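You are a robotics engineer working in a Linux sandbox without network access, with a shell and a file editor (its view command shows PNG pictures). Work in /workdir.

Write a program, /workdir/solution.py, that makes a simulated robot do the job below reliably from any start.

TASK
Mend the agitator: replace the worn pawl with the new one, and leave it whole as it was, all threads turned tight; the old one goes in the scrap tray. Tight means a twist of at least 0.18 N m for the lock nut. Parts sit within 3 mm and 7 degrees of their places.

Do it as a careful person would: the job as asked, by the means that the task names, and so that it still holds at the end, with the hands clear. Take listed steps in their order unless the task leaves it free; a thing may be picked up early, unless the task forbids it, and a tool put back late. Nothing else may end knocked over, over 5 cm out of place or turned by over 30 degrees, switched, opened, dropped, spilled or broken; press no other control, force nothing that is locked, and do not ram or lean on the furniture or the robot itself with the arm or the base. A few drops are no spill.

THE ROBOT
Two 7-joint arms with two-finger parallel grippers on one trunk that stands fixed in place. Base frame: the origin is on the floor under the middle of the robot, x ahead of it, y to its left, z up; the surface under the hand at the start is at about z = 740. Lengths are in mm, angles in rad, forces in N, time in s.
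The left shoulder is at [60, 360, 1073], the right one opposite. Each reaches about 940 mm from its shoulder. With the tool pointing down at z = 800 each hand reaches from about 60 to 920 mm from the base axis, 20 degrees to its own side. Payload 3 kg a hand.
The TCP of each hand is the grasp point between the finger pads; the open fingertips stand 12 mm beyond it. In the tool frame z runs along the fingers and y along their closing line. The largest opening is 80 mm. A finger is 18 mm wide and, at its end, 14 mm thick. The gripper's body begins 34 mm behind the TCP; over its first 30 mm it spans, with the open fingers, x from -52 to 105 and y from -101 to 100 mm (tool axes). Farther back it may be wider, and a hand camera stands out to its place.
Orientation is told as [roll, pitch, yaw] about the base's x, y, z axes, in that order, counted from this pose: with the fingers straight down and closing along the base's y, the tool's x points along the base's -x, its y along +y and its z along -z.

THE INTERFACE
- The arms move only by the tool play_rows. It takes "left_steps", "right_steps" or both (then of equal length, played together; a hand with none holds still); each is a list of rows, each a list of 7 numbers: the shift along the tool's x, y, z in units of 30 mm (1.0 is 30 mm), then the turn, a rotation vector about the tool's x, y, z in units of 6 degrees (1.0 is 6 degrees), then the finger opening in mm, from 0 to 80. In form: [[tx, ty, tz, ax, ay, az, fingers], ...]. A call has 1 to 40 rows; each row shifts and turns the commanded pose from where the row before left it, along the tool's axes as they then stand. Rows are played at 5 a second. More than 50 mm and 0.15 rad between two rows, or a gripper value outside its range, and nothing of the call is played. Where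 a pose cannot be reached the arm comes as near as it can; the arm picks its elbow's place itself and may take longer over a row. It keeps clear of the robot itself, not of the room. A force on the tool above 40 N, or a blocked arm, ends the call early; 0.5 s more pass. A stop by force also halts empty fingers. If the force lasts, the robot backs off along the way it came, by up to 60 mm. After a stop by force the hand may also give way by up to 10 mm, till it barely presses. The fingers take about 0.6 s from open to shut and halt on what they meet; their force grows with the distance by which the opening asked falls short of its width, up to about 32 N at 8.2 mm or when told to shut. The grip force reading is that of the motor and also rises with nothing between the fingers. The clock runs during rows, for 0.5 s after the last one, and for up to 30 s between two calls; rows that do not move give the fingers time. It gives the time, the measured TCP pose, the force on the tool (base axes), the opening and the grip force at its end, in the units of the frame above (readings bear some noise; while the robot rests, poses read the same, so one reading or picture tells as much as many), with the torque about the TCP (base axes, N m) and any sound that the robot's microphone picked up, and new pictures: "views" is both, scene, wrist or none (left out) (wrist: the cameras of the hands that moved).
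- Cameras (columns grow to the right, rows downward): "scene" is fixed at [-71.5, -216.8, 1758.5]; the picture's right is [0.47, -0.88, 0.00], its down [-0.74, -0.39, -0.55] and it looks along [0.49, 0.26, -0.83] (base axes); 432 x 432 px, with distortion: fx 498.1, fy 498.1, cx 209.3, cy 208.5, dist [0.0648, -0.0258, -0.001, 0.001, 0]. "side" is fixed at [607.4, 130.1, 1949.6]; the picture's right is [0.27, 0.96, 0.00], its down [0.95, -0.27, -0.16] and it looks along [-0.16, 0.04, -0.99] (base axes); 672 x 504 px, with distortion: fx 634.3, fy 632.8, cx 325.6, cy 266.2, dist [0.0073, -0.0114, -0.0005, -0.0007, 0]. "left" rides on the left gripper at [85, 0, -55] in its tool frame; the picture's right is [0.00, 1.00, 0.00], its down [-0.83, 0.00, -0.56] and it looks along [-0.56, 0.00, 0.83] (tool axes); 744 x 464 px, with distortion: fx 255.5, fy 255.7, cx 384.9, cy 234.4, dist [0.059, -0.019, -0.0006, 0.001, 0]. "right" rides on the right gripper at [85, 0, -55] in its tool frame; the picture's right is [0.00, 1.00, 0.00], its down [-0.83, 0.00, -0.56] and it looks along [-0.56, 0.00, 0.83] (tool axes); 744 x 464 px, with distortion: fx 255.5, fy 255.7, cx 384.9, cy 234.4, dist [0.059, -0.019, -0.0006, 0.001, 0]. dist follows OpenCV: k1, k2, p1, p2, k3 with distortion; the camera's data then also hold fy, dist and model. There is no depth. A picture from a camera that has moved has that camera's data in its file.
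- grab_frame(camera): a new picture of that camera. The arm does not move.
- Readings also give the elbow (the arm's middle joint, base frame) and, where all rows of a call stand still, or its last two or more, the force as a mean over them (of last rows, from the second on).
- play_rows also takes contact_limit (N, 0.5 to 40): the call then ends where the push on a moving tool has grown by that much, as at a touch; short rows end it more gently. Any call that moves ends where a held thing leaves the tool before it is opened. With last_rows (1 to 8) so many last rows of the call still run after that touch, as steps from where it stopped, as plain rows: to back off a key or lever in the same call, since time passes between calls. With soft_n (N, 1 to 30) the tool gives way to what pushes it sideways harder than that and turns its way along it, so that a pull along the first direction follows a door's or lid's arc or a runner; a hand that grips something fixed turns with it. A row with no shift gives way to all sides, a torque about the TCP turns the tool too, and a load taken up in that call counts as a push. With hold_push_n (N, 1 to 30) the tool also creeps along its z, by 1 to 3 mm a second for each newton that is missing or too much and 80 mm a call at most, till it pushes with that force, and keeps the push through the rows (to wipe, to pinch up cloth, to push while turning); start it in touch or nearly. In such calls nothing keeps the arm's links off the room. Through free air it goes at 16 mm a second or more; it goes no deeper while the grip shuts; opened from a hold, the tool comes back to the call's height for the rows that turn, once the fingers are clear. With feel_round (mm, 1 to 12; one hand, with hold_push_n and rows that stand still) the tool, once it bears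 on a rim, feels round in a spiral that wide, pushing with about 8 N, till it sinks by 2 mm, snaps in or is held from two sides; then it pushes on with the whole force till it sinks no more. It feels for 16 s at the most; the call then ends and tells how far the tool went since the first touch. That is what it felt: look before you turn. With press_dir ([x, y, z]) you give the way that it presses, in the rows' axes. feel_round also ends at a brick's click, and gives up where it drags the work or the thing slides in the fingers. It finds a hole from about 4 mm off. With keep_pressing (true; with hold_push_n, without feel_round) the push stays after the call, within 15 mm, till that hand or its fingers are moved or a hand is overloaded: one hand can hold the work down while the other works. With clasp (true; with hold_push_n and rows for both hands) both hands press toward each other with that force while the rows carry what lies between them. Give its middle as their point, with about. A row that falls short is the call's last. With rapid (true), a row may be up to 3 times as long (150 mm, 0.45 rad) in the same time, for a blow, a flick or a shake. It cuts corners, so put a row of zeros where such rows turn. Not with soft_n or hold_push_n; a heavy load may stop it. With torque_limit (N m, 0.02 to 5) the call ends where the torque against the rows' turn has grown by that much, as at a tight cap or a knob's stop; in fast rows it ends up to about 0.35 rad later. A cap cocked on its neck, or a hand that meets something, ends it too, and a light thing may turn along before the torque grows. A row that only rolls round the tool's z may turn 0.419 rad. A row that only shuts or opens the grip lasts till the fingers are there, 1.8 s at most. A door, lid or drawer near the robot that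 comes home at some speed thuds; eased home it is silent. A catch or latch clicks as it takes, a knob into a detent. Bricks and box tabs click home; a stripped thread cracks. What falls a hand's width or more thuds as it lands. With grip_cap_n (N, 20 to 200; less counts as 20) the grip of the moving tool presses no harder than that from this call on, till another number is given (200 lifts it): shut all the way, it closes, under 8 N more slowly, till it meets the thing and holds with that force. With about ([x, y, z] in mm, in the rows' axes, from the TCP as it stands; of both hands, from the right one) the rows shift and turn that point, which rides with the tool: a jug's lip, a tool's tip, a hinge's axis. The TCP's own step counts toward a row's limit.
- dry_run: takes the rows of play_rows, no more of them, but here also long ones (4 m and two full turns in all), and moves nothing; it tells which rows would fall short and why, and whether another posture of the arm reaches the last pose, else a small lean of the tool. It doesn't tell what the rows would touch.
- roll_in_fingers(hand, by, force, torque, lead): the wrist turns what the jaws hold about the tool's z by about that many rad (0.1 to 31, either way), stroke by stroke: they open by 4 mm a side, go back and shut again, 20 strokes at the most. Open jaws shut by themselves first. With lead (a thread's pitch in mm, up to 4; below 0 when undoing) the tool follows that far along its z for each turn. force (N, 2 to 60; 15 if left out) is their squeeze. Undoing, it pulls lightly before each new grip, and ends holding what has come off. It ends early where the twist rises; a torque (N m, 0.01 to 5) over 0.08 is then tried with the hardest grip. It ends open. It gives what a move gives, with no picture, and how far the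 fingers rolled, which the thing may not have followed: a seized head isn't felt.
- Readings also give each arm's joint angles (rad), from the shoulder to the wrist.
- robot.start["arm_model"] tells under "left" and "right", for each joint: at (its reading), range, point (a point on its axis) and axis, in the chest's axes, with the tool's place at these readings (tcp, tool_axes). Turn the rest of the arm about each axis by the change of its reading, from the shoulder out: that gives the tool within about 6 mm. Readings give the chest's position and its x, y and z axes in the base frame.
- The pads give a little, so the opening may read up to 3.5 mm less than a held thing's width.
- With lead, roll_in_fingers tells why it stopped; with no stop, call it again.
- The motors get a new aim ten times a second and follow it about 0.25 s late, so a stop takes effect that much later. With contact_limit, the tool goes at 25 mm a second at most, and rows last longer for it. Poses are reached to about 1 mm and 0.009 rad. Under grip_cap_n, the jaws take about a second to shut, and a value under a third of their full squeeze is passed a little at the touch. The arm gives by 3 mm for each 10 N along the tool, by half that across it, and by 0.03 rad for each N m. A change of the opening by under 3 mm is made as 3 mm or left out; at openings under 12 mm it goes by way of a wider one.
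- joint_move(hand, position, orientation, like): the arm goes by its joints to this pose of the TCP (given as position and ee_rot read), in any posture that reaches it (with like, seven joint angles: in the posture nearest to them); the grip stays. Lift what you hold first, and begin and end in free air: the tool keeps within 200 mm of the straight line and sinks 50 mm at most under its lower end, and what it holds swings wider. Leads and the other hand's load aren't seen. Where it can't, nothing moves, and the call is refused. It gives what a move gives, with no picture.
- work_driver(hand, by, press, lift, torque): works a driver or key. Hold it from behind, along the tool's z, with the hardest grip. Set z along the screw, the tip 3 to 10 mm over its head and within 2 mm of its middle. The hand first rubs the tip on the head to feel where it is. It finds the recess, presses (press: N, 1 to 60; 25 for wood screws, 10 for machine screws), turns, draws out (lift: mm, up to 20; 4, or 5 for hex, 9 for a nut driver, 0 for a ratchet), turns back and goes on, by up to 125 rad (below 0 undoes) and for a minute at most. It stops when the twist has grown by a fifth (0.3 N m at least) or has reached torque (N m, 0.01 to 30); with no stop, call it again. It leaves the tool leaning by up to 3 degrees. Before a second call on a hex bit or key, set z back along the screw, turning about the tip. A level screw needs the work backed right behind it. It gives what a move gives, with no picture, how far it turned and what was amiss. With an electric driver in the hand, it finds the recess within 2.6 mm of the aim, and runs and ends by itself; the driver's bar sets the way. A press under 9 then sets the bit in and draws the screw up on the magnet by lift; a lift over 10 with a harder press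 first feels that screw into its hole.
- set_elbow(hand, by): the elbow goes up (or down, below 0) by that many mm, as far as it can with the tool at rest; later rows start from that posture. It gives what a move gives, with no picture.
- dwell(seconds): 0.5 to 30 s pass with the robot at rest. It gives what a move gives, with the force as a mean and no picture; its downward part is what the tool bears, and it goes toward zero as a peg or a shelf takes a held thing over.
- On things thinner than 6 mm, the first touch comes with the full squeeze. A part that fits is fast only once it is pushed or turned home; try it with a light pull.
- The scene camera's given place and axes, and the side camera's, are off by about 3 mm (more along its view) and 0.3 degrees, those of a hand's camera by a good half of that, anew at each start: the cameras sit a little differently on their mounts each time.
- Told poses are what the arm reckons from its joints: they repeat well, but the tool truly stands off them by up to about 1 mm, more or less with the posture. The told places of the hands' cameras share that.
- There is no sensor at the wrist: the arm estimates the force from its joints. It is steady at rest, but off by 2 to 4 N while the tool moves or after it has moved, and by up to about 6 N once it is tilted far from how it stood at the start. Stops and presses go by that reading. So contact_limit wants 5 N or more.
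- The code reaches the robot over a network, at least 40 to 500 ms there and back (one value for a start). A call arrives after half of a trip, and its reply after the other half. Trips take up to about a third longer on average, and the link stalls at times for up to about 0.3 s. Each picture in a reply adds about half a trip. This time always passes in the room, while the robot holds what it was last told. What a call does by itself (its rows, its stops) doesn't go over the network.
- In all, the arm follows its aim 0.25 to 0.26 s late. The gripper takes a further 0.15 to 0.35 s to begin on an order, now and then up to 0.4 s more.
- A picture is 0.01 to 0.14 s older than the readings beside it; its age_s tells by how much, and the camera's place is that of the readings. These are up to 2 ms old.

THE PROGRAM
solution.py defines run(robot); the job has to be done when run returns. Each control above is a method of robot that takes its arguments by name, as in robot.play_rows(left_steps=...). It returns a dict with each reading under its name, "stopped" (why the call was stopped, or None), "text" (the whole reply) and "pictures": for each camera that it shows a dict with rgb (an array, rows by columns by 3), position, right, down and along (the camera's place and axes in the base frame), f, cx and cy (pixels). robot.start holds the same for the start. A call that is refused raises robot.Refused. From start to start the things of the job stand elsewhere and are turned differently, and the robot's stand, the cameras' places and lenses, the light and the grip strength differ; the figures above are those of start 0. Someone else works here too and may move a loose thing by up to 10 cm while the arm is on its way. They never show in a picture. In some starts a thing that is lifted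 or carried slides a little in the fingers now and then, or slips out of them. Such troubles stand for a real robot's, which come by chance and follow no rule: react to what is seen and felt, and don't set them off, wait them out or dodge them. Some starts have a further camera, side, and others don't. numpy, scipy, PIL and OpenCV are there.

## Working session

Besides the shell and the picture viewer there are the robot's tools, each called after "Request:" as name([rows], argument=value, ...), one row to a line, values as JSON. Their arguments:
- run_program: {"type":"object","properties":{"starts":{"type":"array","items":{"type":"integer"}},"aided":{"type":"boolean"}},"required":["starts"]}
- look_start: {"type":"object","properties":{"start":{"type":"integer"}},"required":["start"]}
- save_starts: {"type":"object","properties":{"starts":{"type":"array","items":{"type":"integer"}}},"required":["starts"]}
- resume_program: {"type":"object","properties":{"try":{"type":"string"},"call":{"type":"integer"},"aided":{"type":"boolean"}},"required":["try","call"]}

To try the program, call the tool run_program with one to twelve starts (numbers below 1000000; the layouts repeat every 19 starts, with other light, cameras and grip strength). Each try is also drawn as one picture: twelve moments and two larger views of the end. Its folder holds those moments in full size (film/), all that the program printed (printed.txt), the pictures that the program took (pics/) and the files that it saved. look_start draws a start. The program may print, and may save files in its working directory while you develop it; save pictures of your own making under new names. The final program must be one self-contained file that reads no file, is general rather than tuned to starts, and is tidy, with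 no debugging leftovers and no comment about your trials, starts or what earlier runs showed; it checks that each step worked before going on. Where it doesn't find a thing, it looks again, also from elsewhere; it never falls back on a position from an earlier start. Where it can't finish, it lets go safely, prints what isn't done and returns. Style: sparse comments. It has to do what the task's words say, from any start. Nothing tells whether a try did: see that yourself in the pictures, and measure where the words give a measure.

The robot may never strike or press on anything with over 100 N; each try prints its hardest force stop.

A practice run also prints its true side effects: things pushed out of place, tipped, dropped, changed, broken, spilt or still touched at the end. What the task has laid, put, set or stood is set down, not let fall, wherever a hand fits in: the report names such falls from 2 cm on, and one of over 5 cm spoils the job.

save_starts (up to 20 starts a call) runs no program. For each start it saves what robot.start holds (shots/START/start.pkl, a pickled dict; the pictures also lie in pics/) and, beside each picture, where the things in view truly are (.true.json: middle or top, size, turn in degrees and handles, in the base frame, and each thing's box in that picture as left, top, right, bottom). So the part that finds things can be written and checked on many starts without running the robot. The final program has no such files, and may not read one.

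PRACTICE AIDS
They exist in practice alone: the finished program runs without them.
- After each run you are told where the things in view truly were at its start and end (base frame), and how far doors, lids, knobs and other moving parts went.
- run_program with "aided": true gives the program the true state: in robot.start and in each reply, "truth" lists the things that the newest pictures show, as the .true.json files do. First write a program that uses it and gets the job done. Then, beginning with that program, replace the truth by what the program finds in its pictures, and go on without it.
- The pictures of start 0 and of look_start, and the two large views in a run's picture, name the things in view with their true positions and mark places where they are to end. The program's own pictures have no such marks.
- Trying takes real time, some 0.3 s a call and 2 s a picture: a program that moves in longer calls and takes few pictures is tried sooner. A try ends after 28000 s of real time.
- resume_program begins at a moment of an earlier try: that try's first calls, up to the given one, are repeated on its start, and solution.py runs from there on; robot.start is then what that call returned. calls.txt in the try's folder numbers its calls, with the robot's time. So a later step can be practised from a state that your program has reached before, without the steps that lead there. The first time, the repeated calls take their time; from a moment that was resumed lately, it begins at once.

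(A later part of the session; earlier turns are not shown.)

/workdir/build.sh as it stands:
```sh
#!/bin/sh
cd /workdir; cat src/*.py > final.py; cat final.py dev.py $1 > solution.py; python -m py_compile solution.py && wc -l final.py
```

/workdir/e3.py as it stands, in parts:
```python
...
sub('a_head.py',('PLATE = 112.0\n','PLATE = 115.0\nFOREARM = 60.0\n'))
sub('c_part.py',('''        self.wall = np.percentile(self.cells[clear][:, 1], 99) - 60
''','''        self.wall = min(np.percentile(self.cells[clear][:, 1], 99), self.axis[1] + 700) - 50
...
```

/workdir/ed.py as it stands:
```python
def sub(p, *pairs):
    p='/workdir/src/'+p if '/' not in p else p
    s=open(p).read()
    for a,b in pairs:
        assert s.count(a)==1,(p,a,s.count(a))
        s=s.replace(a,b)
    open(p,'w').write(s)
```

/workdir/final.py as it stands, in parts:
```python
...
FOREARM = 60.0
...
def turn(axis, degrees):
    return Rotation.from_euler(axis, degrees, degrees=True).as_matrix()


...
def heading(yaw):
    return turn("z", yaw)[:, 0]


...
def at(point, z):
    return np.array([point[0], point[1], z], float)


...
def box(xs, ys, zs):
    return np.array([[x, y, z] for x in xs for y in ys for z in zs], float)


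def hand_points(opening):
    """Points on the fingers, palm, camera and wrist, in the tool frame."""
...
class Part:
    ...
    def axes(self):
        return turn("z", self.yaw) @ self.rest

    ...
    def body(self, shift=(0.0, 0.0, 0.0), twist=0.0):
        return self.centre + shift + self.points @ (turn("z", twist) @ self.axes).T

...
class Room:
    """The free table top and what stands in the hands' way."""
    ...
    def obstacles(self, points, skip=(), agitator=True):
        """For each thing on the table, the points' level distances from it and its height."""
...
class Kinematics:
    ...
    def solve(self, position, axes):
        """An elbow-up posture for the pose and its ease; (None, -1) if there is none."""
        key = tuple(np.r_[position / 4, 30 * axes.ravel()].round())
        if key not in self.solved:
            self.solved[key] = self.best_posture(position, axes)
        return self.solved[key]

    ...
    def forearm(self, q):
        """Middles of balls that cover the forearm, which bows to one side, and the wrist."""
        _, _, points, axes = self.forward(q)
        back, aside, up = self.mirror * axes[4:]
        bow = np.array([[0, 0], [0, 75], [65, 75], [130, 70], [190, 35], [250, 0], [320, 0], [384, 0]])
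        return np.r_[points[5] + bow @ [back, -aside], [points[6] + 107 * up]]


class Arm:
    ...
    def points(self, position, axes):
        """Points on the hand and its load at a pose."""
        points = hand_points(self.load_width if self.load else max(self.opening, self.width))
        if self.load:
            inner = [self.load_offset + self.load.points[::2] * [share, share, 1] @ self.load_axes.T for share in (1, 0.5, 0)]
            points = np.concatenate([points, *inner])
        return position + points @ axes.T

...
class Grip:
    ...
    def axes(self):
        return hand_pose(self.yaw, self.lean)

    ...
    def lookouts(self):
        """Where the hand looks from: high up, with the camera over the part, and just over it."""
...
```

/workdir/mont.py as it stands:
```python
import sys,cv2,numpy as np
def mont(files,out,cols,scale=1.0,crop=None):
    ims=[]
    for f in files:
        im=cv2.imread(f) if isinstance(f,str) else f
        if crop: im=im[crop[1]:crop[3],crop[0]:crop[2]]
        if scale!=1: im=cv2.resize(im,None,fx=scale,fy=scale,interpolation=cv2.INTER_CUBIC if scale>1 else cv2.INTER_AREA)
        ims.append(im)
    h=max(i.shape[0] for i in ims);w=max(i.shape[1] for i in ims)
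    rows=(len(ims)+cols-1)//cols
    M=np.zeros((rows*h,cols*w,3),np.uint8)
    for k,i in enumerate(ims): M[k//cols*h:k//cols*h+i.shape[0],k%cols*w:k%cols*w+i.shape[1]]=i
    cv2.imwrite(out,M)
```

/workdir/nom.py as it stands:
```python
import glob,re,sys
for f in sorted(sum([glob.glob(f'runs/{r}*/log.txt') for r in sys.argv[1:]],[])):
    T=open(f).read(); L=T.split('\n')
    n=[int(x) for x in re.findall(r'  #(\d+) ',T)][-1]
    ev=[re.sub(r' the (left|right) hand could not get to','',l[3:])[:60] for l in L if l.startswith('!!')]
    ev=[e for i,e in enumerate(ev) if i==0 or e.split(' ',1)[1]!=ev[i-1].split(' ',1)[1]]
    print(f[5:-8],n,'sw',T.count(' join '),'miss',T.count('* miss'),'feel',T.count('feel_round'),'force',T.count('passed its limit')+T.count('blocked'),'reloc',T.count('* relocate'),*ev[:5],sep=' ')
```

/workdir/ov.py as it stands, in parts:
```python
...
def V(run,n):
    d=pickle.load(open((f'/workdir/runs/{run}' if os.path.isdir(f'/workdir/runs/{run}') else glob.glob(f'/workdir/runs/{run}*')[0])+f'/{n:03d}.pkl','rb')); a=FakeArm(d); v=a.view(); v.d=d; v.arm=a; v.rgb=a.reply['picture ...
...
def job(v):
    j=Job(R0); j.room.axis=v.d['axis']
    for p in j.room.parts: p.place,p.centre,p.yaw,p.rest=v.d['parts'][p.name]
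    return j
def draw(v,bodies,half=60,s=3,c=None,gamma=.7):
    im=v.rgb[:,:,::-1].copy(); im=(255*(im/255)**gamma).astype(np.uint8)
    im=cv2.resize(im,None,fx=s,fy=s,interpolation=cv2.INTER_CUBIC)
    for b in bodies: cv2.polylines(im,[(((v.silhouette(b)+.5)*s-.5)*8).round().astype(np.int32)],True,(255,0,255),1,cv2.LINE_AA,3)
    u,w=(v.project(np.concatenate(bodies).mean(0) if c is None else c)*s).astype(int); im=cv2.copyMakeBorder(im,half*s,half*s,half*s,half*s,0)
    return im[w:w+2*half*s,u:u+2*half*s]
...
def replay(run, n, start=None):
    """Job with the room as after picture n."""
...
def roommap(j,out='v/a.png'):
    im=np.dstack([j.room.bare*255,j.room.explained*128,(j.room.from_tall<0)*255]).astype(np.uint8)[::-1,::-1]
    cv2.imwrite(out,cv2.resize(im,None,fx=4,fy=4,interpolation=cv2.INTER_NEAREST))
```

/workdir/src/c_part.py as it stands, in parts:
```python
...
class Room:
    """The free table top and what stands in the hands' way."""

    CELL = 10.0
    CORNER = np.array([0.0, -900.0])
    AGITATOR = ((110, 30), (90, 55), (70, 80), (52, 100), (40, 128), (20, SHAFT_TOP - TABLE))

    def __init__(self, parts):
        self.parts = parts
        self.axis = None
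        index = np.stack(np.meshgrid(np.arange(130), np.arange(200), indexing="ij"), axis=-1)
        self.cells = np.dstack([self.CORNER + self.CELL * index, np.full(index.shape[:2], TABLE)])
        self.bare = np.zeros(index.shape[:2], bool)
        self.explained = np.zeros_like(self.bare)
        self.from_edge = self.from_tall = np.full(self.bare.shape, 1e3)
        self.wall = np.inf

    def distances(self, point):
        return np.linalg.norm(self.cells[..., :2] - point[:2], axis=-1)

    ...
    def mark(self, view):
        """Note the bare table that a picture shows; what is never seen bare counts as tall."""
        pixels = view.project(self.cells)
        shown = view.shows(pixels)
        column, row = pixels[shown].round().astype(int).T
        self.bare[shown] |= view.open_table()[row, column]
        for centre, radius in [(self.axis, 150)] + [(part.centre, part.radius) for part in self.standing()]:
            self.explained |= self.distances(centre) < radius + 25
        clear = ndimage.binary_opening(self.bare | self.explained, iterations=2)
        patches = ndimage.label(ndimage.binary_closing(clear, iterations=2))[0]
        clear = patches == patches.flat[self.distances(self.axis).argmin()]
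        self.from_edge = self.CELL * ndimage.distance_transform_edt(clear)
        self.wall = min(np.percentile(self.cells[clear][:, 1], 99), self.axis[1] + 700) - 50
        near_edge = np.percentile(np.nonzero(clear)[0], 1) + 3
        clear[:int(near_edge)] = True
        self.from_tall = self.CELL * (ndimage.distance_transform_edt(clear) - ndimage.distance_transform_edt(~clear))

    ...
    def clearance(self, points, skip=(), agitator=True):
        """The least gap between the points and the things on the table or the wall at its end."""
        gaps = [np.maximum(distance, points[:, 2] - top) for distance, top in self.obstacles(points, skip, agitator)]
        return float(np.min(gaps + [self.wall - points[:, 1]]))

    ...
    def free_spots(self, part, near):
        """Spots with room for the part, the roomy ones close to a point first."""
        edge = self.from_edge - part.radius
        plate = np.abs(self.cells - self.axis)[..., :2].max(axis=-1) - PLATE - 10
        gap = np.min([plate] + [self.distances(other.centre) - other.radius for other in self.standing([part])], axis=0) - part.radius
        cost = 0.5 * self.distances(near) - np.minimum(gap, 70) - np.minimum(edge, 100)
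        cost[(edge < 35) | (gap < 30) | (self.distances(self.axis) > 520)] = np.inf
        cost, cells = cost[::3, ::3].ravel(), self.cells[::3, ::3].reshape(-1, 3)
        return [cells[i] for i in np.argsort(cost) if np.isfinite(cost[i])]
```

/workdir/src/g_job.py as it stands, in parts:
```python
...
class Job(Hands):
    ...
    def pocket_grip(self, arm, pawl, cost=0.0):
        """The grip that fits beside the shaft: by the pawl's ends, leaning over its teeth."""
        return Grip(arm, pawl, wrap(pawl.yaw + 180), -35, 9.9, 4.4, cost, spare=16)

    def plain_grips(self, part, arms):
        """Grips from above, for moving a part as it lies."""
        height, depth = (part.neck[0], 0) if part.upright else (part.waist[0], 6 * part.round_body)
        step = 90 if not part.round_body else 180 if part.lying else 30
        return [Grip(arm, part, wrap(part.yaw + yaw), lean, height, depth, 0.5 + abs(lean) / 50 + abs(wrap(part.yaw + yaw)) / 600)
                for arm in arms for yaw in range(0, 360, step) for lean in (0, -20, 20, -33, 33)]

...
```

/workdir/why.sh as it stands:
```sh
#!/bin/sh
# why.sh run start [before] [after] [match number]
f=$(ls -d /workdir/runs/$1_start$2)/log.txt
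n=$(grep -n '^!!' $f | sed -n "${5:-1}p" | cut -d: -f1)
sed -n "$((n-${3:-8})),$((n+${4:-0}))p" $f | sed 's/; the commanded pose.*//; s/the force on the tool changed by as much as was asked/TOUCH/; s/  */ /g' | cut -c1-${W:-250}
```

Request:
run_program(starts=[38,39,40,41,42,43,44,45,46,47,48,49], aided=true)

```text
start 38: the program ran to its end; ended at 782 s after 266 calls; force stops 0; side effects: none; picture: runs/023_start38/film.png
truly, at the start (base frame, mm): new pawl middle [351.0, -161.0, 748.0], turned -77.0 degrees; agitator auger middle [460.0, 110.0, 883.0], turned -90.0 degrees; softener cap middle [460.0, 110.0, 952.0], turned -90.0 degrees; scrap tray top [649.0, -119.0, 744.0], turned -112.0 degrees; leaflet middle [741.0, 348.0, 873.0], turned -98.0 degrees; agitator base middle [460.0, 110.0, 847.0], turned -90.0 degrees; scrap tray middle [649.0, -119.0, 754.0], turned -112.0 degrees
truly, at the end (base frame, mm): new pawl middle [433.0, 110.0, 858.0], turned 180.0 degrees; agitator auger middle [460.0, 110.0, 883.0], turned -90.0 degrees; softener cap middle [460.0, 110.0, 952.0], turned -90.0 degrees; worn pawl middle [647.0, -121.0, 752.0], turned 160.0 degrees; scrap tray top [649.0, -119.0, 744.0], turned -112.0 degrees
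The agitator is mended.

start 39: the program ran to its end; ended at 826 s after 285 calls; force stops 0; side effects: none; picture: runs/023_start39/film.png
truly, at the start (base frame, mm): new pawl middle [565.0, -59.0, 748.0], turned 7.0 degrees; agitator auger middle [660.0, 160.0, 883.0], turned -90.0 degrees; softener cap middle [660.0, 160.0, 952.0], turned -90.0 degrees; scrap tray top [861.0, -110.0, 744.0], turned -67.0 degrees; agitator base middle [660.0, 160.0, 847.0], turned -90.0 degrees
truly, at the end (base frame, mm): new pawl middle [634.0, 161.0, 858.0], turned -180.0 degrees; agitator auger middle [659.0, 161.0, 883.0], turned -90.0 degrees; softener cap middle [660.0, 160.0, 952.0], turned -89.0 degrees; worn pawl middle [861.0, -111.0, 752.0], turned -160.0 degrees; scrap tray top [862.0, -110.0, 744.0], turned -67.0 degrees
The agitator is mended.

start 40: the program ran to its end; ended at 446 s after 177 calls; force stops 0; side effects: none; picture: runs/023_start40/film.png
truly, at the start (base frame, mm): new pawl middle [460.0, 172.0, 748.0], turned -27.0 degrees; agitator auger middle [660.0, 260.0, 883.0], turned -90.0 degrees; softener cap middle [660.0, 260.0, 952.0], turned -90.0 degrees; scrap tray top [684.0, 23.0, 744.0], turned -17.0 degrees; scrap tray middle [684.0, 23.0, 754.0], turned -17.0 degrees
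truly, at the end (base frame, mm): new pawl middle [460.0, 172.0, 748.0], turned -27.0 degrees; ratchet pawl middle [660.0, 234.0, 858.0], turned -90.0 degrees; ratchet pawl middle [686.0, 260.0, 858.0], turned 0.0 degrees; ratchet pawl middle [660.0, 286.0, 858.0], turned 90.0 degrees; pawl retainer middle [451.0, 389.0, 750.0], turned -120.0 degrees; agitator auger middle [600.0, 630.0, 786.0], turned -90.0 degrees; lock nut middle [510.0, 480.0, 748.0], turned -92.0 degrees; softener cap middle [630.0, 479.0, 770.0], turned -90.0 degrees; worn pawl middle [683.0, 20.0, 752.0], turned -120.0 degrees; scrap tray top [685.0, 23.0, 744.0], turned -17.0 degrees
Trying again: the cap slipped out of the fingers.
Stopped: the new pawl could not be gripped.
Not done: fit the new pawl; refit the retainer; refit the auger; refit the lock nut; refit the cap.

start 41: the program ran to its end; ended at 788 s after 305 calls; force stops 0; side effects: none; picture: runs/023_start41/film.png
truly, at the start (base frame, mm): new pawl middle [575.0, 1.0, 748.0], turned 112.0 degrees; agitator auger middle [560.0, 160.0, 883.0], turned -90.0 degrees; softener cap middle [560.0, 160.0, 952.0], turned -90.0 degrees; scrap tray top [503.0, -96.0, 744.0], turned -84.0 degrees; scrap tray middle [503.0, -96.0, 754.0], turned -84.0 degrees
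truly, at the end (base frame, mm): new pawl middle [533.0, 160.0, 858.0], turned 180.0 degrees; agitator auger middle [560.0, 161.0, 883.0], turned -90.0 degrees; softener cap middle [560.0, 160.0, 952.0], turned -93.0 degrees; worn pawl middle [503.0, -98.0, 752.0], turned -179.0 degrees; scrap tray top [503.0, -96.0, 744.0], turned -84.0 degrees
The agitator is mended.

start 42: the program ran to its end; ended at 817 s after 380 calls; force stops 0; side effects: none; picture: runs/023_start42/film.png
truly, at the start (base frame, mm): new pawl middle [427.0, -100.0, 748.0], turned 122.0 degrees; agitator auger middle [610.0, 210.0, 883.0], turned -90.0 degrees; softener cap middle [610.0, 210.0, 952.0], turned -90.0 degrees; scrap tray top [677.0, -43.0, 744.0], turned 119.0 degrees
truly, at the end (base frame, mm): new pawl middle [584.0, 210.0, 858.0], turned 180.0 degrees; agitator auger middle [611.0, 210.0, 883.0], turned -95.0 degrees; lock nut middle [595.0, 479.0, 748.0], turned -120.0 degrees; softener cap middle [570.0, 421.0, 770.0], turned -90.0 degrees; worn pawl middle [676.0, -46.0, 752.0], turned -160.0 degrees; scrap tray top [677.0, -43.0, 744.0], turned 119.0 degrees
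Stopped: the lock nut could not be found.
Not done: refit the lock nut; refit the cap.

start 43: the program ran to its end; ended at 783 s after 304 calls; force stops 0; side effects: none; picture: runs/023_start43/film.png
truly, at the start (base frame, mm): new pawl middle [448.0, -94.0, 748.0], turned -163.0 degrees; agitator auger middle [610.0, 210.0, 883.0], turned -90.0 degrees; softener cap middle [610.0, 210.0, 952.0], turned -90.0 degrees; scrap tray top [632.0, -97.0, 744.0], turned 65.0 degrees; scrap tray middle [632.0, -97.0, 754.0], turned 65.0 degrees; agitator base middle [610.0, 210.0, 847.0], turned -90.0 degrees
truly, at the end (base frame, mm): new pawl middle [584.0, 210.0, 858.0], turned 180.0 degrees; agitator auger middle [610.0, 210.0, 883.0], turned -88.0 degrees; softener cap middle [610.0, 210.0, 952.0], turned -151.0 degrees; worn pawl middle [632.0, -98.0, 752.0], turned 160.0 degrees; scrap tray top [632.0, -97.0, 744.0], turned 65.0 degrees
Trying again: the cap slipped out of the fingers.
The agitator is mended.

start 44: the program ran to its end; ended at 919 s after 332 calls; force stops 0; side effects: none; picture: runs/023_start44/film.png
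truly, at the start (base frame, mm): new pawl middle [580.0, 107.0, 748.0], turned -48.0 degrees; agitator auger middle [610.0, 260.0, 883.0], turned -90.0 degrees; softener cap middle [610.0, 260.0, 952.0], turned -90.0 degrees; scrap tray top [590.0, -94.0, 744.0], turned -2.0 degrees; scrap tray middle [590.0, -94.0, 754.0], turned -2.0 degrees
truly, at the end (base frame, mm): new pawl middle [584.0, 260.0, 858.0], turned -180.0 degrees; agitator auger middle [610.0, 260.0, 883.0], turned -91.0 degrees; softener cap middle [610.0, 260.0, 952.0], turned -90.0 degrees; worn pawl middle [591.0, -94.0, 752.0], turned -99.0 degrees; scrap tray top [590.0, -93.0, 744.0], turned -2.0 degrees
Trying again: the cap slipped out of the fingers.
The agitator is mended.

start 45: the program ran to its end; ended at 928 s after 358 calls; force stops 0; side effects: none; picture: runs/023_start45/film.png
truly, at the start (base frame, mm): new pawl middle [593.0, -22.0, 748.0], turned -7.0 degrees; agitator auger middle [660.0, 310.0, 883.0], turned -90.0 degrees; softener cap middle [660.0, 310.0, 952.0], turned -90.0 degrees; scrap tray top [727.0, 94.0, 744.0], turned -60.0 degrees
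truly, at the end (base frame, mm): new pawl middle [634.0, 310.0, 858.0], turned -180.0 degrees; agitator auger middle [659.0, 310.0, 883.0], turned -90.0 degrees; softener cap middle [660.0, 310.0, 952.0], turned -82.0 degrees; worn pawl middle [730.0, 89.0, 752.0], turned -160.0 degrees; scrap tray top [728.0, 94.0, 744.0], turned -60.0 degrees
Trying again: the cap slipped out of the fingers.
The agitator is mended.

start 46: the program ran to its end; ended at 383 s after 99 calls; force stops 0; side effects: none; picture: runs/023_start46/film.png
truly, at the start (base frame, mm): new pawl middle [820.0, 2.0, 748.0], turned -148.0 degrees; agitator auger middle [760.0, 210.0, 883.0], turned -90.0 degrees; softener cap middle [760.0, 210.0, 952.0], turned -90.0 degrees; scrap tray top [706.0, -110.0, 744.0], turned -147.0 degrees; scrap tray middle [706.0, -110.0, 754.0], turned -147.0 degrees
truly, at the end (base frame, mm): new pawl middle [820.0, 2.0, 748.0], turned -148.0 degrees; ratchet pawl middle [760.0, 184.0, 858.0], turned -90.0 degrees; ratchet pawl middle [786.0, 210.0, 858.0], turned 0.0 degrees; ratchet pawl middle [760.0, 236.0, 858.0], turned 90.0 degrees; pawl retainer middle [840.0, 600.0, 750.0], turned -30.0 degrees; agitator auger middle [631.0, 600.0, 786.0], turned -90.0 degrees; lock nut middle [750.0, 540.0, 748.0], turned -62.0 degrees; softener cap middle [719.0, 420.0, 770.0], turned -90.0 degrees; worn pawl middle [734.0, 210.0, 858.0], turned 180.0 degrees; scrap tray top [706.0, -110.0, 744.0], turned -147.0 degrees
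Stopped: the worn pawl could not be gripped.
Not done: put the worn pawl in the scrap tray; fit the new pawl; refit the retainer; refit the auger; refit the lock nut; refit the cap.

start 47: the program ran to its end; ended at 816 s after 286 calls; force stops 0; side effects: none; picture: runs/023_start47/film.png
truly, at the start (base frame, mm): new pawl middle [525.0, -64.0, 748.0], turned 104.0 degrees; agitator auger middle [610.0, 160.0, 883.0], turned -90.0 degrees; softener cap middle [610.0, 160.0, 952.0], turned -90.0 degrees; scrap tray top [684.0, -19.0, 744.0], turned -180.0 degrees; scrap tray middle [684.0, -19.0, 754.0], turned -180.0 degrees
truly, at the end (base frame, mm): new pawl middle [583.0, 160.0, 858.0], turned 180.0 degrees; agitator auger middle [609.0, 161.0, 883.0], turned -90.0 degrees; softener cap middle [610.0, 160.0, 952.0], turned -90.0 degrees; worn pawl middle [685.0, -23.0, 752.0], turned -100.0 degrees; scrap tray top [684.0, -19.0, 744.0], turned -180.0 degrees
The agitator is mended.

start 48: the program ran to its end; ended at 356 s after 104 calls; force stops 0; side effects: ag retainer on the floor; picture: runs/023_start48/film.png
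truly, at the start (base frame, mm): new pawl middle [573.0, -141.0, 748.0], turned -61.0 degrees; agitator auger middle [760.0, 110.0, 883.0], turned -90.0 degrees; softener cap middle [760.0, 110.0, 952.0], turned -90.0 degrees; scrap tray top [823.0, -107.0, 744.0], turned 166.0 degrees
truly, at the end (base frame, mm): new pawl middle [573.0, -141.0, 748.0], turned -61.0 degrees; ratchet pawl middle [760.0, 84.0, 858.0], turned -90.0 degrees; ratchet pawl middle [786.0, 110.0, 858.0], turned 0.0 degrees; ratchet pawl middle [760.0, 136.0, 858.0], turned 90.0 degrees; agitator auger middle [661.0, 480.0, 786.0], turned -90.0 degrees; lock nut middle [809.0, 422.0, 748.0], turned -54.0 degrees; softener cap middle [721.0, 331.0, 770.0], turned -90.0 degrees; worn pawl middle [734.0, 110.0, 858.0], turned -180.0 degrees; scrap tray top [823.0, -107.0, 744.0], turned 166.0 degrees
Stopped: the worn pawl could not be gripped.
Not done: put the worn pawl in the scrap tray; fit the new pawl; refit the retainer; refit the auger; refit the lock nut; refit the cap.

start 49: the program ran to its end; ended at 772 s after 290 calls; force stops 0; side effects: none; picture: runs/023_start49/film.png
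truly, at the start (base frame, mm): new pawl middle [461.0, -107.0, 748.0], turned -176.0 degrees; agitator auger middle [610.0, 210.0, 883.0], turned -90.0 degrees; softener cap middle [610.0, 210.0, 952.0], turned -90.0 degrees; scrap tray top [725.0, -9.0, 744.0], turned -167.0 degrees
truly, at the end (base frame, mm): new pawl middle [584.0, 210.0, 858.0], turned -179.0 degrees; agitator auger middle [609.0, 210.0, 883.0], turned -89.0 degrees; softener cap middle [610.0, 210.0, 952.0], turned -90.0 degrees; worn pawl middle [726.0, -13.0, 752.0], turned -79.0 degrees; scrap tray top [726.0, -9.0, 744.0], turned -167.0 degrees
The agitator is mended.
```

```bash
cd /workdir && python nom.py 023 | cut -c1-330; for s in 40 42 46 48; do echo == $s; grep '^[*!]' runs/023_start$s/log.txt | tail -14 | sed 's/  */ /g' | cut -c1-150; done
```

```text
023_start38 266 sw 14 miss 0 feel 0 force 0 reloc 0
023_start39 285 sw 14 miss 1 feel 0 force 0 reloc 0
023_start40 177 sw 9 miss 0 feel 0 force 0 reloc 0 take_off Dropped the cap slipped out of the fingers fit_new Failed the new pawl could not be gripped
023_start41 305 sw 13 miss 0 feel 1 force 0 reloc 1
023_start42 380 sw 21 miss 6 feel 0 force 0 reloc 1 put_back Failed the lock nut could not be found
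023_start43 304 sw 13 miss 0 feel 2 force 0 reloc 1 travel Dropped the cap slipped out of the fingers
023_start44 332 sw 18 miss 1 feel 0 force 0 reloc 0 take_off Dropped the cap slipped out of the fingers
023_start45 358 sw 15 miss 0 feel 0 force 0 reloc 3 travel Dropped the cap slipped out of the fingers travel Unreachable [616. -25. 897.]
023_start46 99 sw 5 miss 0 feel 0 force 0 reloc 0 scrap_worn Failed the worn pawl could not be gripped
023_start47 286 sw 14 miss 0 feel 1 force 0 reloc 1
023_start48 104 sw 7 miss 0 feel 0 force 0 reloc 0 travel Unreachable [820. 109. 990.] scrap_worn Failed the worn pawl could not be gripped
023_start49 290 sw 13 miss 0 feel 1 force 0 reloc 1
== 40
* find_worn DONE [] t=388.4 (0.1cpu)
* measure pics [29, 30] match 0.70 worn pawl seat [633.8 259.6 858.6] yaw 180 tilt 0 ERR [-0.2 -0.4 0.6] 0 ttilt 0 (0.0cpu)
* inspect True right yaw 0 lean -35 worn pawl seat [633.8 259.6 858.6] yaw 180 tilt 0 ERR [-0.2 -0.4 0.6] 0 ttilt 0 (0.2cpu)
* close_on True [ 5.3 0. 12.1] (0.0cpu)
* track scrap tray table [687.7 26.3 754. ] yaw 160 tilt 0 ERR [3.7 3.3 0. ] 177 ttilt 0
* in_tray True pic 32 (0.0cpu)
* lay_in_tray DONE True [] t=423.2 (0.2cpu)
* scrap_worn DONE [] t=423.2 (0.5cpu)
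* measure pics [34, 35] match 0.90 new pawl table [459.1 171.9 748.4] yaw 153 tilt 0 ERR [-0.9 -0.1 0.4] 180 ttilt 0 (0.0cpu)
* measure pics [34] match 0.89 new pawl table [459.1 171.8 748.4] yaw 153 tilt 0 ERR [-0.9 -0.2 0.4] 180 ttilt 0 (0.0cpu)
* find_teeth True pic 34 new pawl table [459.1 171.8 748.4] yaw -27 tilt 0 ERR [-0.9 -0.2 0.4] -0 ttilt 0 (0.0cpu)
* examine True tumbled False pic 35 new pawl table [459.1 171.8 748.4] yaw -27 tilt 0 ERR [-0.9 -0.2 0.4] -0 ttilt 0 (0.8cpu)
!! fit_new Failed the new pawl could not be gripped
* withdraw DONE [] t=445.6 (0.0cpu)
== 42
* search DONE True ['lock nut'] t=638.2 (0.1cpu)
* track lock nut table [506.4 316.5 755.2] yaw 310 tilt 90 ERR [ -88.6 -162.5 7.2] 70 ttilt 0
* miss DONE ['lock nut'] t=648.4 (0.0cpu)
* examine False tumbled True pic 57 lock nut lost [506.4 316.5 755.2] yaw 310 tilt 90 ERR [ -88.6 -162.5 7.2] 70 ttilt 0 (0.6cpu)
* search DONE False ['lock nut'] t=721.7 (1.1cpu)
* measure pics [67, 68] match 0.02 lock nut seat [609.8 209.5 943.9] yaw 0 tilt 0 ERR [ 14.8 -269.5 195.9] 120 ttilt 0 (0.0cpu)
* miss DONE ['lock nut'] t=732.8 (0.0cpu)
* inspect False left yaw 0 lean 0 lock nut seat [609.8 209.5 943.9] yaw 0 tilt 0 ERR [ 14.8 -269.5 195.9] 120 ttilt 0 (0.2cpu)
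* measure pics [69, 70] match 0.10 lock nut seat [609.8 209.5 943.9] yaw 0 tilt 0 ERR [ 14.8 -269.5 195.9] 120 ttilt 0 (0.0cpu)
* miss DONE ['lock nut'] t=738.2 (0.0cpu)
* inspect False left yaw 0 lean 0 lock nut lost [609.8 209.5 943.9] yaw 0 tilt 0 ERR [ 14.8 -269.5 195.9] 120 ttilt 0 (0.1cpu)
* search DONE False ['lock nut'] t=814.3 (1.1cpu)
!! put_back Failed the lock nut could not be found
* withdraw DONE [] t=817.2 (0.0cpu)
== 46
* take_off DONE ['lock nut'] t=288.0 (0.6cpu)
* measure pics [12, 13] match 0.60 auger seat [759.8 209.5 882. ] yaw 0 tilt 0 ERR [-0.2 -0.5 -1. ] 90 ttilt 0 (0.0cpu)
* inspect True left yaw 0 lean 0 auger seat [759.9 210.4 883. ] yaw 0 tilt 0 ERR [-0.1 0.4 0. ] 90 ttilt 0 (0.2cpu)
* close_on True [-0.1 0. 39.4] (0.0cpu)
* put_on_table DONE [] t=321.8 (0.2cpu)
* take_off DONE ['auger'] t=321.8 (0.5cpu)
* measure pics [15, 16] match 0.90 retainer seat [760.3 209.5 876.9] yaw 0 tilt 0 ERR [ 0.3 -0.5 -0.1] 90 ttilt 0 (0.0cpu)
* inspect True left yaw 90 lean 43 retainer seat [760.3 209.5 876.9] yaw 0 tilt 0 ERR [ 0.3 -0.5 -0.1] 90 ttilt 0 (0.2cpu)
* close_on True [-5.9 -0. 10.2] (0.0cpu)
* put_on_table DONE [] t=361.2 (1.0cpu)
* take_off DONE ['retainer'] t=361.2 (1.2cpu)
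* find_worn DONE [] t=373.2 (0.1cpu)
!! scrap_worn Failed the worn pawl could not be gripped
* withdraw DONE [] t=382.8 (0.0cpu)
== 48
* measure pics [12, 13] match 0.71 auger seat [760.6 109.5 882.2] yaw 0 tilt 0 ERR [ 0.6 -0.5 -0.8] 90 ttilt 0 (0.0cpu)
* inspect True left yaw 60 lean 0 auger seat [759.9 109.1 883. ] yaw 0 tilt 0 ERR [-0.1 -0.9 0. ] 90 ttilt 0 (0.2cpu)
* close_on True [-0.9 0. 40. ] (0.0cpu)
* put_on_table DONE [] t=293.2 (0.3cpu)
* take_off DONE ['auger'] t=293.2 (0.6cpu)
* measure pics [15, 16] match 0.88 retainer seat [760.1 109.1 877. ] yaw 0 tilt 0 ERR [ 0.1 -0.9 0. ] 90 ttilt 0 (0.0cpu)
* inspect True left yaw 90 lean 43 retainer seat [760.1 109.1 877. ] yaw 0 tilt 0 ERR [ 0.1 -0.9 0. ] 90 ttilt 0 (0.2cpu)
* close_on True [-6.3 -0. 10.5] (0.0cpu)
* put_on_table DONE [] t=333.7 (0.3cpu)
* take_off DONE ['retainer'] t=333.7 (0.5cpu)
!! travel Unreachable the left hand could not get to [820. 109. 990.]
* find_worn DONE [] t=348.5 (0.2cpu)
!! scrap_worn Failed the worn pawl could not be gripped
* withdraw DONE [] t=355.4 (0.0cpu)
```

```bash
cd /workdir && cat >> ov.py <<'E'
def why(j,g):
    arm=g.arm; pts=hand_points(g.opening); out=[]
    for pos in [g.position]+g.lookouts():
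        q,e=arm.chain.solve(pos,g.axes)
        fr=''
        if q is not None:
            b=arm.chain.forearm(q); gaps=np.array([np.maximum(d,b[:,2]-t) for d,t in j.room.obstacles(b)])-FOREARM; k=np.unravel_index(gaps.argmin(),gaps.shape); fr=f'fore {gaps.min():.0f}(o{k[0]} b{k[1]})'
        P=pos+pts@g.axes.T; gaps=np.array([np.maximum(d,P[:,2]-t) for d,t in j.room.obstacles(P,[g.part],g.part.place!="seat")]); k=np.unravel_index(gaps.argmin(),gaps.shape)
        out.append(f'hand {gaps.min():.0f}(o{k[0]} {pts[k[1]].round()}) ease {e:.2f} {fr}')
    print(arm.side,round(g.yaw),g.lean,' | '.join(out))
def last(run): return len(glob.glob(f'/workdir/runs/{run}/*.pkl'))
E
cat > t5.py <<'E'
from ov import *
for s in (46,48):
    r=f'023_start{s}'; j=replay(r,last(r),s%19); p=j.worn; p.yaw=180.; p.centre=at(j.room.axis+26*heading(180),p.level)
    for a in j.arms: why(j,j.pocket_grip(a,p))
    q=j.left.chain.solve(j.pocket_grip(j.left,p).position,j.pocket_grip(j.left,p).axes)[0]; print(q,j.left.chain.forearm(q).round()[[0,3,7]])
    if s==48: roommap(j)
r='023_start40'; j=replay(r,last(r),2); p=j.new; p.yaw=-27.
why(j,j.pocket_grip(j.right,p))
for g in j.plain_grips(p,j.arms):
    if g.lean in(0,-20): why(j,g)
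E
python t5.py | cut -c1-250; grep -n 'retainer' runs/023_start48/log.txt | tail -8 | cut -c1-120;  W=150 ./why.sh 023 48 12 1
```

```text
left 0 -35 hand 45(o0 [  55.    0. -230.]) ease 0.49 fore -40(o0 b1) | hand 70(o0 [110. -20. -72.]) ease 0.75 fore 41(o0 b1) | hand 47(o0 [  55.    0. -230.]) ease 0.54 fore -40(o0 b1)
right 0 -35 hand 45(o0 [  55.    0. -230.]) ease 0.19 fore -68(o0 b2) | hand 70(o0 [110. -20. -72.]) ease 0.43 fore 43(o0 b1) | hand 47(o0 [  55.    0. -230.]) ease 0.23 fore -48(o0 b1)
[ 0.57  0.62 -0.33  2.05  0.16 -0.08  0.2 ] [[ 542.  227.  992.]
 [ 466.  156. 1097.]
 [ 349.  220. 1324.]]
left 0 -35 hand 45(o0 [  55.    0. -230.]) ease 0.59 fore -49(o0 b1) | hand 70(o0 [110. -20. -72.]) ease 0.86 fore 41(o0 b1) | hand 47(o0 [  55.    0. -230.]) ease 0.64 fore -49(o0 b1)
right 0 -35 hand 45(o0 [  55.    0. -230.]) ease 0.80 fore -45(o0 b2) | hand 70(o0 [110. -20. -72.]) ease 0.97 fore 43(o0 b1) | hand 47(o0 [  55.    0. -230.]) ease 0.85 fore -40(o0 b1)
[ 0.82  0.71 -0.47  1.93  0.07  0.02  0.47] [[ 549.  149.  997.]
 [ 446.   88. 1084.]
 [ 323.  152. 1307.]]
right 153 -35 hand 8(o0 [-19. 101. -34.]) ease 0.80 fore -22(o0 b2) | hand 27(o0 [-19. 101. -34.]) ease 1.03 fore 46(o0 b0) | hand 8(o0 [-19. 101. -34.]) ease 0.85 fore 2(o0 b2)
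left -27 0 hand -53(o0 [ 93. -20. -49.]) ease 0.50 fore -108(o0 b1) | hand -46(o0 [110. -20. -72.]) ease 0.52 fore 26(o0 b0) | hand -53(o0 [ 93. -20. -49.]) ease 0.47 fore -74(o0 b0)
left -27 -20 hand -58(o0 [  30. -101. -100.]) ease 0.18 fore -84(o0 b8) | hand -56(o0 [ 93. -20. -49.]) ease 0.23 fore -13(o0 b0) | hand -58(o0 [  30. -101. -100.]) ease 0.26 fore -84(o0 b8)
left 63 0 hand -59(o0 [ 19. 101. -34.]) ease 0.50 fore -108(o0 b1) | hand -53(o0 [ 30. 101. -64.]) ease 0.45 fore 26(o0 b0) | hand -59(o0 [ 19. 101. -34.]) ease 0.47 fore -74(o0 b0)
left 63 -20 hand -57(o0 [  30.   76. -100.]) ease 0.05 fore -105(o0 b0) | hand -55(o0 [ 19. 101. -34.]) ease -1.00  | hand -57(o0 [  30.   76. -100.]) ease 0.03 fore -75(o0 b1)
left 153 0 hand -33(o0 [-30. 101. -64.]) ease 0.47 fore -107(o0 b1) | hand -56(o0 [-30. 101. -64.]) ease 0.36 fore 26(o0 b0) | hand -33(o0 [-30. 101. -64.]) ease 0.47 fore -74(o0 b0)
left 153 -20 hand -12(o0 [-30. 101. -64.]) ease 0.49 fore -61(o0 b1) | hand -11(o0 [-30. 101. -64.]) ease 0.49 fore 46(o0 b1) | hand -12(o0 [-30. 101. -64.]) ease 0.49 fore -57(o0 b1)
left -117 0 hand -59(o0 [ -19. -101.  -34.]) ease 0.50 fore -108(o0 b1) | hand -54(o0 [  19. -101.  -34.]) ease 0.44 fore 26(o0 b0) | hand -59(o0 [ -19. -101.  -34.]) ease 0.47 fore -74(o0 b0)
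left -117 -20 hand -54(o0 [ -30. -101.  -64.]) ease 0.57 fore -71(o0 b0) | hand -53(o0 [ -19. -101.  -34.]) ease 0.50 fore 22(o0 b8) | hand -54(o0 [ -30. -101.  -64.]) ease 0.54 fore -66(o0 b0)
right -27 0 hand -53(o0 [ 93. -20. -49.]) ease 0.68 fore -106(o0 b1) | hand -46(o0 [110. -20. -72.]) ease 0.72 fore 27(o0 b8) | hand -53(o0 [ 93. -20. -49.]) ease 0.68 fore -74(o0 b1)
right -27 -20 hand -58(o0 [  30. -101. -100.]) ease 0.51 fore -115(o0 b0) | hand -56(o0 [ 93. -20. -49.]) ease 0.52 fore -10(o0 b1) | hand -58(o0 [  30. -101. -100.]) ease 0.52 fore -87(o0 b0)
right 63 0 hand -59(o0 [ 19. 101. -34.]) ease 0.90 fore -106(o0 b1) | hand -53(o0 [ 30. 101. -64.]) ease 1.09 fore 26(o0 b8) | hand -59(o0 [ 19. 101. -34.]) ease 0.98 fore -74(o0 b1)
right 63 -20 hand -57(o0 [  30.   76. -100.]) ease 0.65 fore -112(o0 b0) | hand -55(o0 [ 19. 101. -34.]) ease 0.87 fore -12(o0 b0) | hand -57(o0 [  30.   76. -100.]) ease 0.70 fore -112(o0 b0)
right 153 0 hand -33(o0 [-30. 101. -64.]) ease 0.90 fore -106(o0 b1) | hand -56(o0 [-30. 101. -64.]) ease 1.17 fore 27(o0 b8) | hand -33(o0 [-30. 101. -64.]) ease 0.98 fore -74(o0 b1)
right 153 -20 hand -12(o0 [-30. 101. -64.]) ease 0.86 fore -64(o0 b1) | hand -11(o0 [-30. 101. -64.]) ease 1.12 fore 30(o0 b0) | hand -12(o0 [-30. 101. -64.]) ease 0.93 fore -49(o0 b1)
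right -117 0 hand -59(o0 [ -19. -101.  -34.]) ease 0.56 fore -108(o0 b1) | hand -54(o0 [  19. -101.  -34.]) ease 0.51 fore 26(o0 b8) | hand -59(o0 [ -19. -101.  -34.]) ease 0.56 fore -74(o0 b1)
right -117 -20 hand -54(o0 [ -30. -101.  -64.]) ease 0.37 fore -92(o0 b1) | hand -53(o0 [ -19. -101.  -34.]) ease 0.37 fore 22(o0 b8) | hand -54(o0 [ -30. -101.  -64.]) ease 0.37 fore -60(o0 b1)
113:      truth pawl retainer [760.0, 110.0, 877.0] -90.0 0
120:* measure pics [15, 16] match 0.88 retainer seat [760.1 109.1 877. ] yaw 0 tilt 0 ERR [ 0.1 -0.9  0. ] 90 ttilt 0 (0
121:* inspect True left yaw 90 lean 43 retainer seat [760.1 109.1 877. ] yaw 0 tilt 0 ERR [ 0.1 -0.9  0. ] 90 ttilt 0 (0
137:      truth pawl retainer [511.0, 450.0, 790.0] -61.0 0
143:* take_off DONE  ['retainer'] t=333.7 (0.5cpu)
 #91 331s l play [508.8 452.1 761.8] y120 l43 w21.3 F[-0.3 -1. 1.3] q[-0.3 0.5 -0.1 2.4 1.4 0.8 0.4] {'contact_limit': 6} stopped in row 11 (left hand
 #92 332s l play [508.9 452. 761.8] y120 l43 w45.1 F[-0.1 -1.1 1. ] q[-0.3 0.5 -0.1 2.4 1.4 0.8 0.4] 
 #93 334s l play [508.7 451.6 791.7] y120 l43 w45.1 F[ 0.4 -1.3 -0.5] q[-0.3 0.4 -0.1 2.4 1.4 0.8 0.5] heard: thud, thud
* put_on_table DONE [] t=333.7 (0.3cpu)
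* take_off DONE ['retainer'] t=333.7 (0.5cpu)
 #94 336s l play [ 507.7 451.2 1078.1] y120 l43 w45.1 F[1.2 0.2 1.2] q[-0.3 -0.3 -0.1 2.5 0.8 1.1 1.2] 
 #95 337s l play [ 509.3 451.1 1099.2] y120 l43 w45.1 F[ 0.6 -1. 0.1] q[-0.3 -0.3 -0.1 2.4 0.8 1.1 1.2] 
 #96 340s l join [ 759.8 129.1 1100.1] y0 l0 w45.1 F[ 0.1 0. -0.9] q[ 0.3 0.7 0. 1. -0. 1.4 0.3] 
 #97 DRY left hand would fall short: row 4 (row 4: the arm is stretched; short by 21.0 mm and 0.0 rad; no clear posture reaches the last pose from her
 #98 344s l join [ 380. 520.6 1150.4] y0 l-0 w45.1 F[-1. -1.8 -0.2] q[-0.4 -0.6 -0. 2.5 -0. 1.3 -0.5] 
 #99 347s l join [ 759.3 129.1 1099.8] y0 l0 w45.1 F[-1.6 -1.1 -0.4] q[ 0.3 0.7 0. 1. -0. 1.4 0.3] 
 #100 DRY left hand would fall short: row 4 (row 4: the arm is stretched; short by 23.0 mm and 0.0 rad; no clear posture reaches the last pose from he
!! travel Unreachable the left hand could not get to [820. 109. 990.]
 #101 348s l play [ 759.3 129.3 1099.8] y0 l0 w45.1 F[-1.6 -1.1 -0.4] q[ 0.3 0.7 0. 1. -0. 1.4 0.3] {'views': 'wrist'} 
```

```bash
cd /workdir && cat > mapchk.py <<'E'
from ov import *
ims=[]
for a in sys.argv[1:]:
    run,_,n=a.partition('@'); n=int(n) if n else last(run)
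    st=int(run.split('start')[1]); j=replay(run,n,st%38)
    roommap(j,'v/b.png'); m=cv2.imread('v/b.png'); t=V(run,n).d['truth'].get('leaflet')
    def poly(P):
        i=(P[:,:2]-Room.CORNER)/10; cv2.polylines(m,[np.c_[(199.5-i[:,1])*4,(129.5-i[:,0])*4].astype(np.int32)],True,(255,255,255),1)
    if t: poly(np.array(t[0])+box((-192,192),(-80,80),(0,))[[0,1,3,2]]@turn('z',t[1]).T)
    poly(j.room.axis+box((-240,470),(-690,700),(0,))[[0,1,3,2]])
    ims.append(m[0:480,:760])
mont(ims,'v/a.png',3,.65)
E
python mapchk.py 023_start40 023_start46 023_start48@16 023_start42@40 023_start45@20 023_start38@20 && echo ok
```

```text
ok
```

View /workdir/v/a.png

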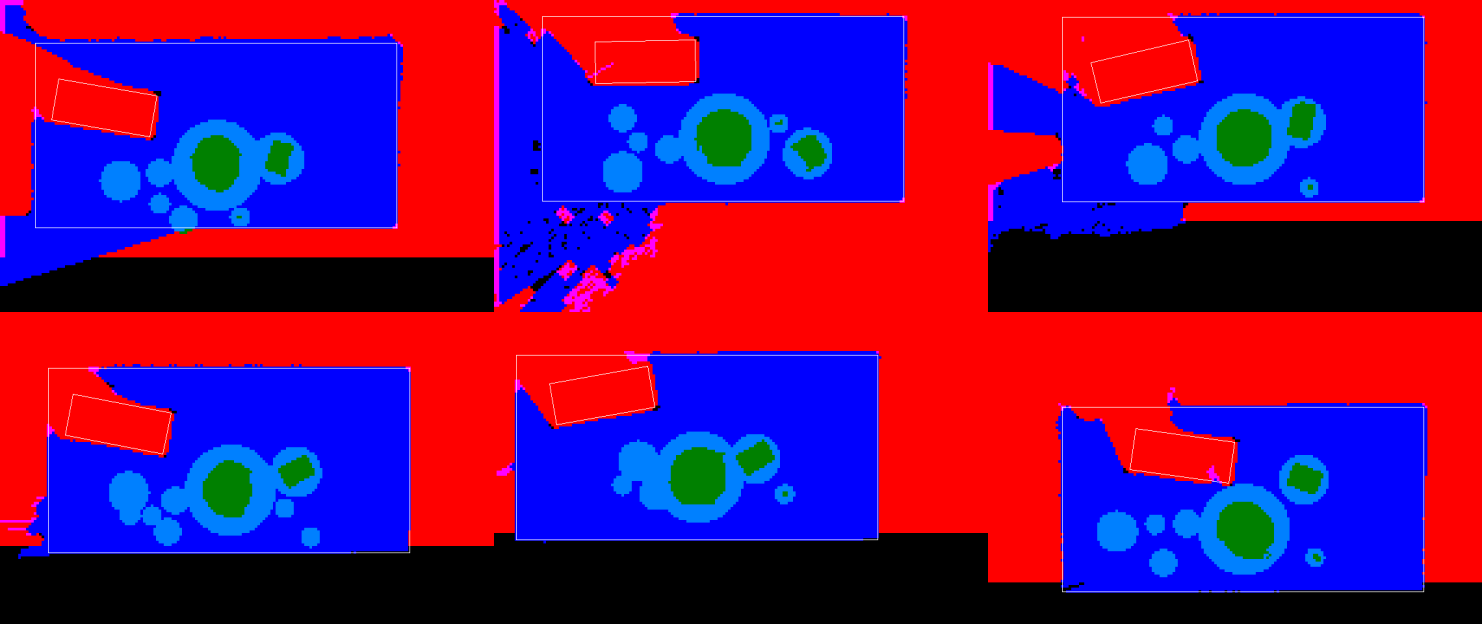

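```bash
cd /workdir && cat > e6.py <<'E'
from ed import sub
sub('c_part.py',('''        self.from_edge = self.CELL * ndimage.distance_transform_edt(clear)
        self.wall = min(np.percentile(self.cells[clear][:, 1], 99), self.axis[1] + 700) - 50
        near_edge = np.percentile(np.nonzero(clear)[0], 1) + 3
        clear[:int(near_edge)] = True
''','''        # The wall has the table's colour, so the near edge is read where the wall is far.
        far_from_wall = np.abs(self.cells[0, :, 1] - self.axis[1] + 150) < 300
        near_edge = int(np.median(clear[:, far_from_wall].argmax(axis=0)))
        clear[:near_edge] = False
        self.from_edge = self.CELL * ndimage.distance_transform_edt(clear)
        clear[:near_edge + 4] = True
'''),('''        self.wall = np.inf
''',''),('''        """The least gap between the points and the things on the table or the wall at its end."""
''','''        """The least gap between the points and the things on the table or the wall's side of the work area."""
'''),('[self.wall - points[:, 1]]','[self.axis[1] + self.WORK_AREA - points[:, 1]]'),
('''    CELL = 10.0
''','''    CELL = 10.0
    WORK_AREA = 660.0
'''),('(self.distances(self.axis) > 520)','(self.distances(self.axis) > self.WORK_AREA - 140)'))
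E
python e6.py; ./build.sh; grep -n '^[*!].*lock nut\|truth lock nut' runs/023_start42/log.txt | sed 's/  */ /g' | cut -c1-150 | sed -n '6,24p'; grep -h -B3 '^\* miss' runs/023_start{39,44}/log.txt | grep '^\*' | sed 's/  */ /g' | cut -c1-150
```

```text
1580 final.py
89: truth lock nut [510.0, 511.0, 748.0] -120.0 0
242:* track lock nut table [514.1 595.8 748. ] yaw -64 tilt 0 ERR [ 4.1 84.8 0. ] 56 ttilt 0
347:* track lock nut table [509.4 510.5 748. ] yaw -64 tilt 0 ERR [-0.6 -0.5 0. ] 56 ttilt 0
348:* inspect False left yaw 0 lean 0 lock nut table [509.4 510.5 748. ] yaw -64 tilt 0 ERR [-0.6 -0.5 0. ] 56 ttilt 0 (0.1cpu)
357: truth lock nut [595.0, 479.0, 748.0] -120.0 0
359:* measure pics [44, 45] match 0.00 lock nut table [509.3 510.6 748. ] yaw -64 tilt 0 ERR [-85.7 31.6 0. ] 56 ttilt 0 (0.0cpu)
360:* miss DONE ['lock nut'] t=604.3 (0.0cpu)
361:* inspect False left yaw 0 lean 0 lock nut lost [509.3 510.6 748. ] yaw -64 tilt 0 ERR [-85.7 31.6 0. ] 56 ttilt 0 (0.2cpu)
366:* track lock nut table [594. 478.3 748. ] yaw -64 tilt 0 ERR [-1. -0.7 0. ] 56 ttilt 0
367:* search DONE True ['lock nut'] t=608.8 (0.1cpu)
377:* measure pics [48, 49] match 0.36 lock nut table [595.3 478.1 748. ] yaw -64 tilt 0 ERR [ 0.3 -0.9 0. ] 56 ttilt 0 (0.0cpu)
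378:* measure pics [48, 49] match 0.36 lock nut table [595.7 478.9 748. ] yaw -64 tilt 180 ERR [ 0.7 -0.1 0. ] 56 ttilt 0 (0.0cpu)
379:* miss DONE ['lock nut'] t=618.3 (0.0cpu)
380:* examine False tumbled True pic 49 lock nut lost [595.3 478.1 748. ] yaw -64 tilt 0 ERR [ 0.3 -0.9 0. ] 56 ttilt 0 (0.6cpu)
385:* search DONE True ['lock nut'] t=623.4 (0.1cpu)
395:* measure pics [52, 53] match 0.36 lock nut table [595.1 478.1 748. ] yaw -64 tilt 0 ERR [ 0.1 -0.9 0. ] 56 ttilt 0 (0.0cpu)
396:* measure pics [52, 53] match 0.36 lock nut table [595.4 478.9 748. ] yaw -64 tilt 180 ERR [ 0.4 -0.1 0. ] 56 ttilt 0 (0.0cpu)
397:* miss DONE ['lock nut'] t=633.0 (0.0cpu)
398:* examine False tumbled True pic 53 lock nut lost [595.1 478.1 748. ] yaw -64 tilt 0 ERR [ 0.1 -0.9 0. ] 56 ttilt 0 (0.5cpu)
* measure pics [24, 25] match 0.00 new pawl table [565.3 -58.7 748.5] yaw 10 tilt 0 ERR [-52.7 54.3 0.5] -4 ttilt 0 (0.0cpu)
* miss DONE ['new pawl'] t=412.3 (0.0cpu)
* measure pics [35, 36] match 0.00 new pawl table [579. 107.9 748.5] yaw 130 tilt 0 ERR [-81. 38.9 0.5] -174 ttilt 0 (0.0cpu)
* miss DONE ['new pawl'] t=508.6 (0.0cpu)
```

```bash
cd /workdir && cat > t1.py <<'E'
from ov import *
ims=[]; cs=[('023_start42',n,(595.3,478.5,748)) for n in (46,47,48,49)]+[('023_start42',43,(510,511,748)),('023_start42',44,(595.3,478.5,748))]
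for pa in (None,'black','dark'):
  for r,n,c in cs:
    v=V(r,n); j=job(v); p=j.nut; p.centre=np.array(c); p.rest=p.rests[0]; p.place='table'
    if pa: v.rgb=np.dstack([(v.paints[pa].clip(0,1)*255).astype(np.uint8)]*3)
    ims.append(draw(v,[p.body()],half=70,s=2,gamma=1 if pa else .7))
mont(ims,'v/a.png',6,.8)
E
python t1.py && echo ok
```

```text
ok
```

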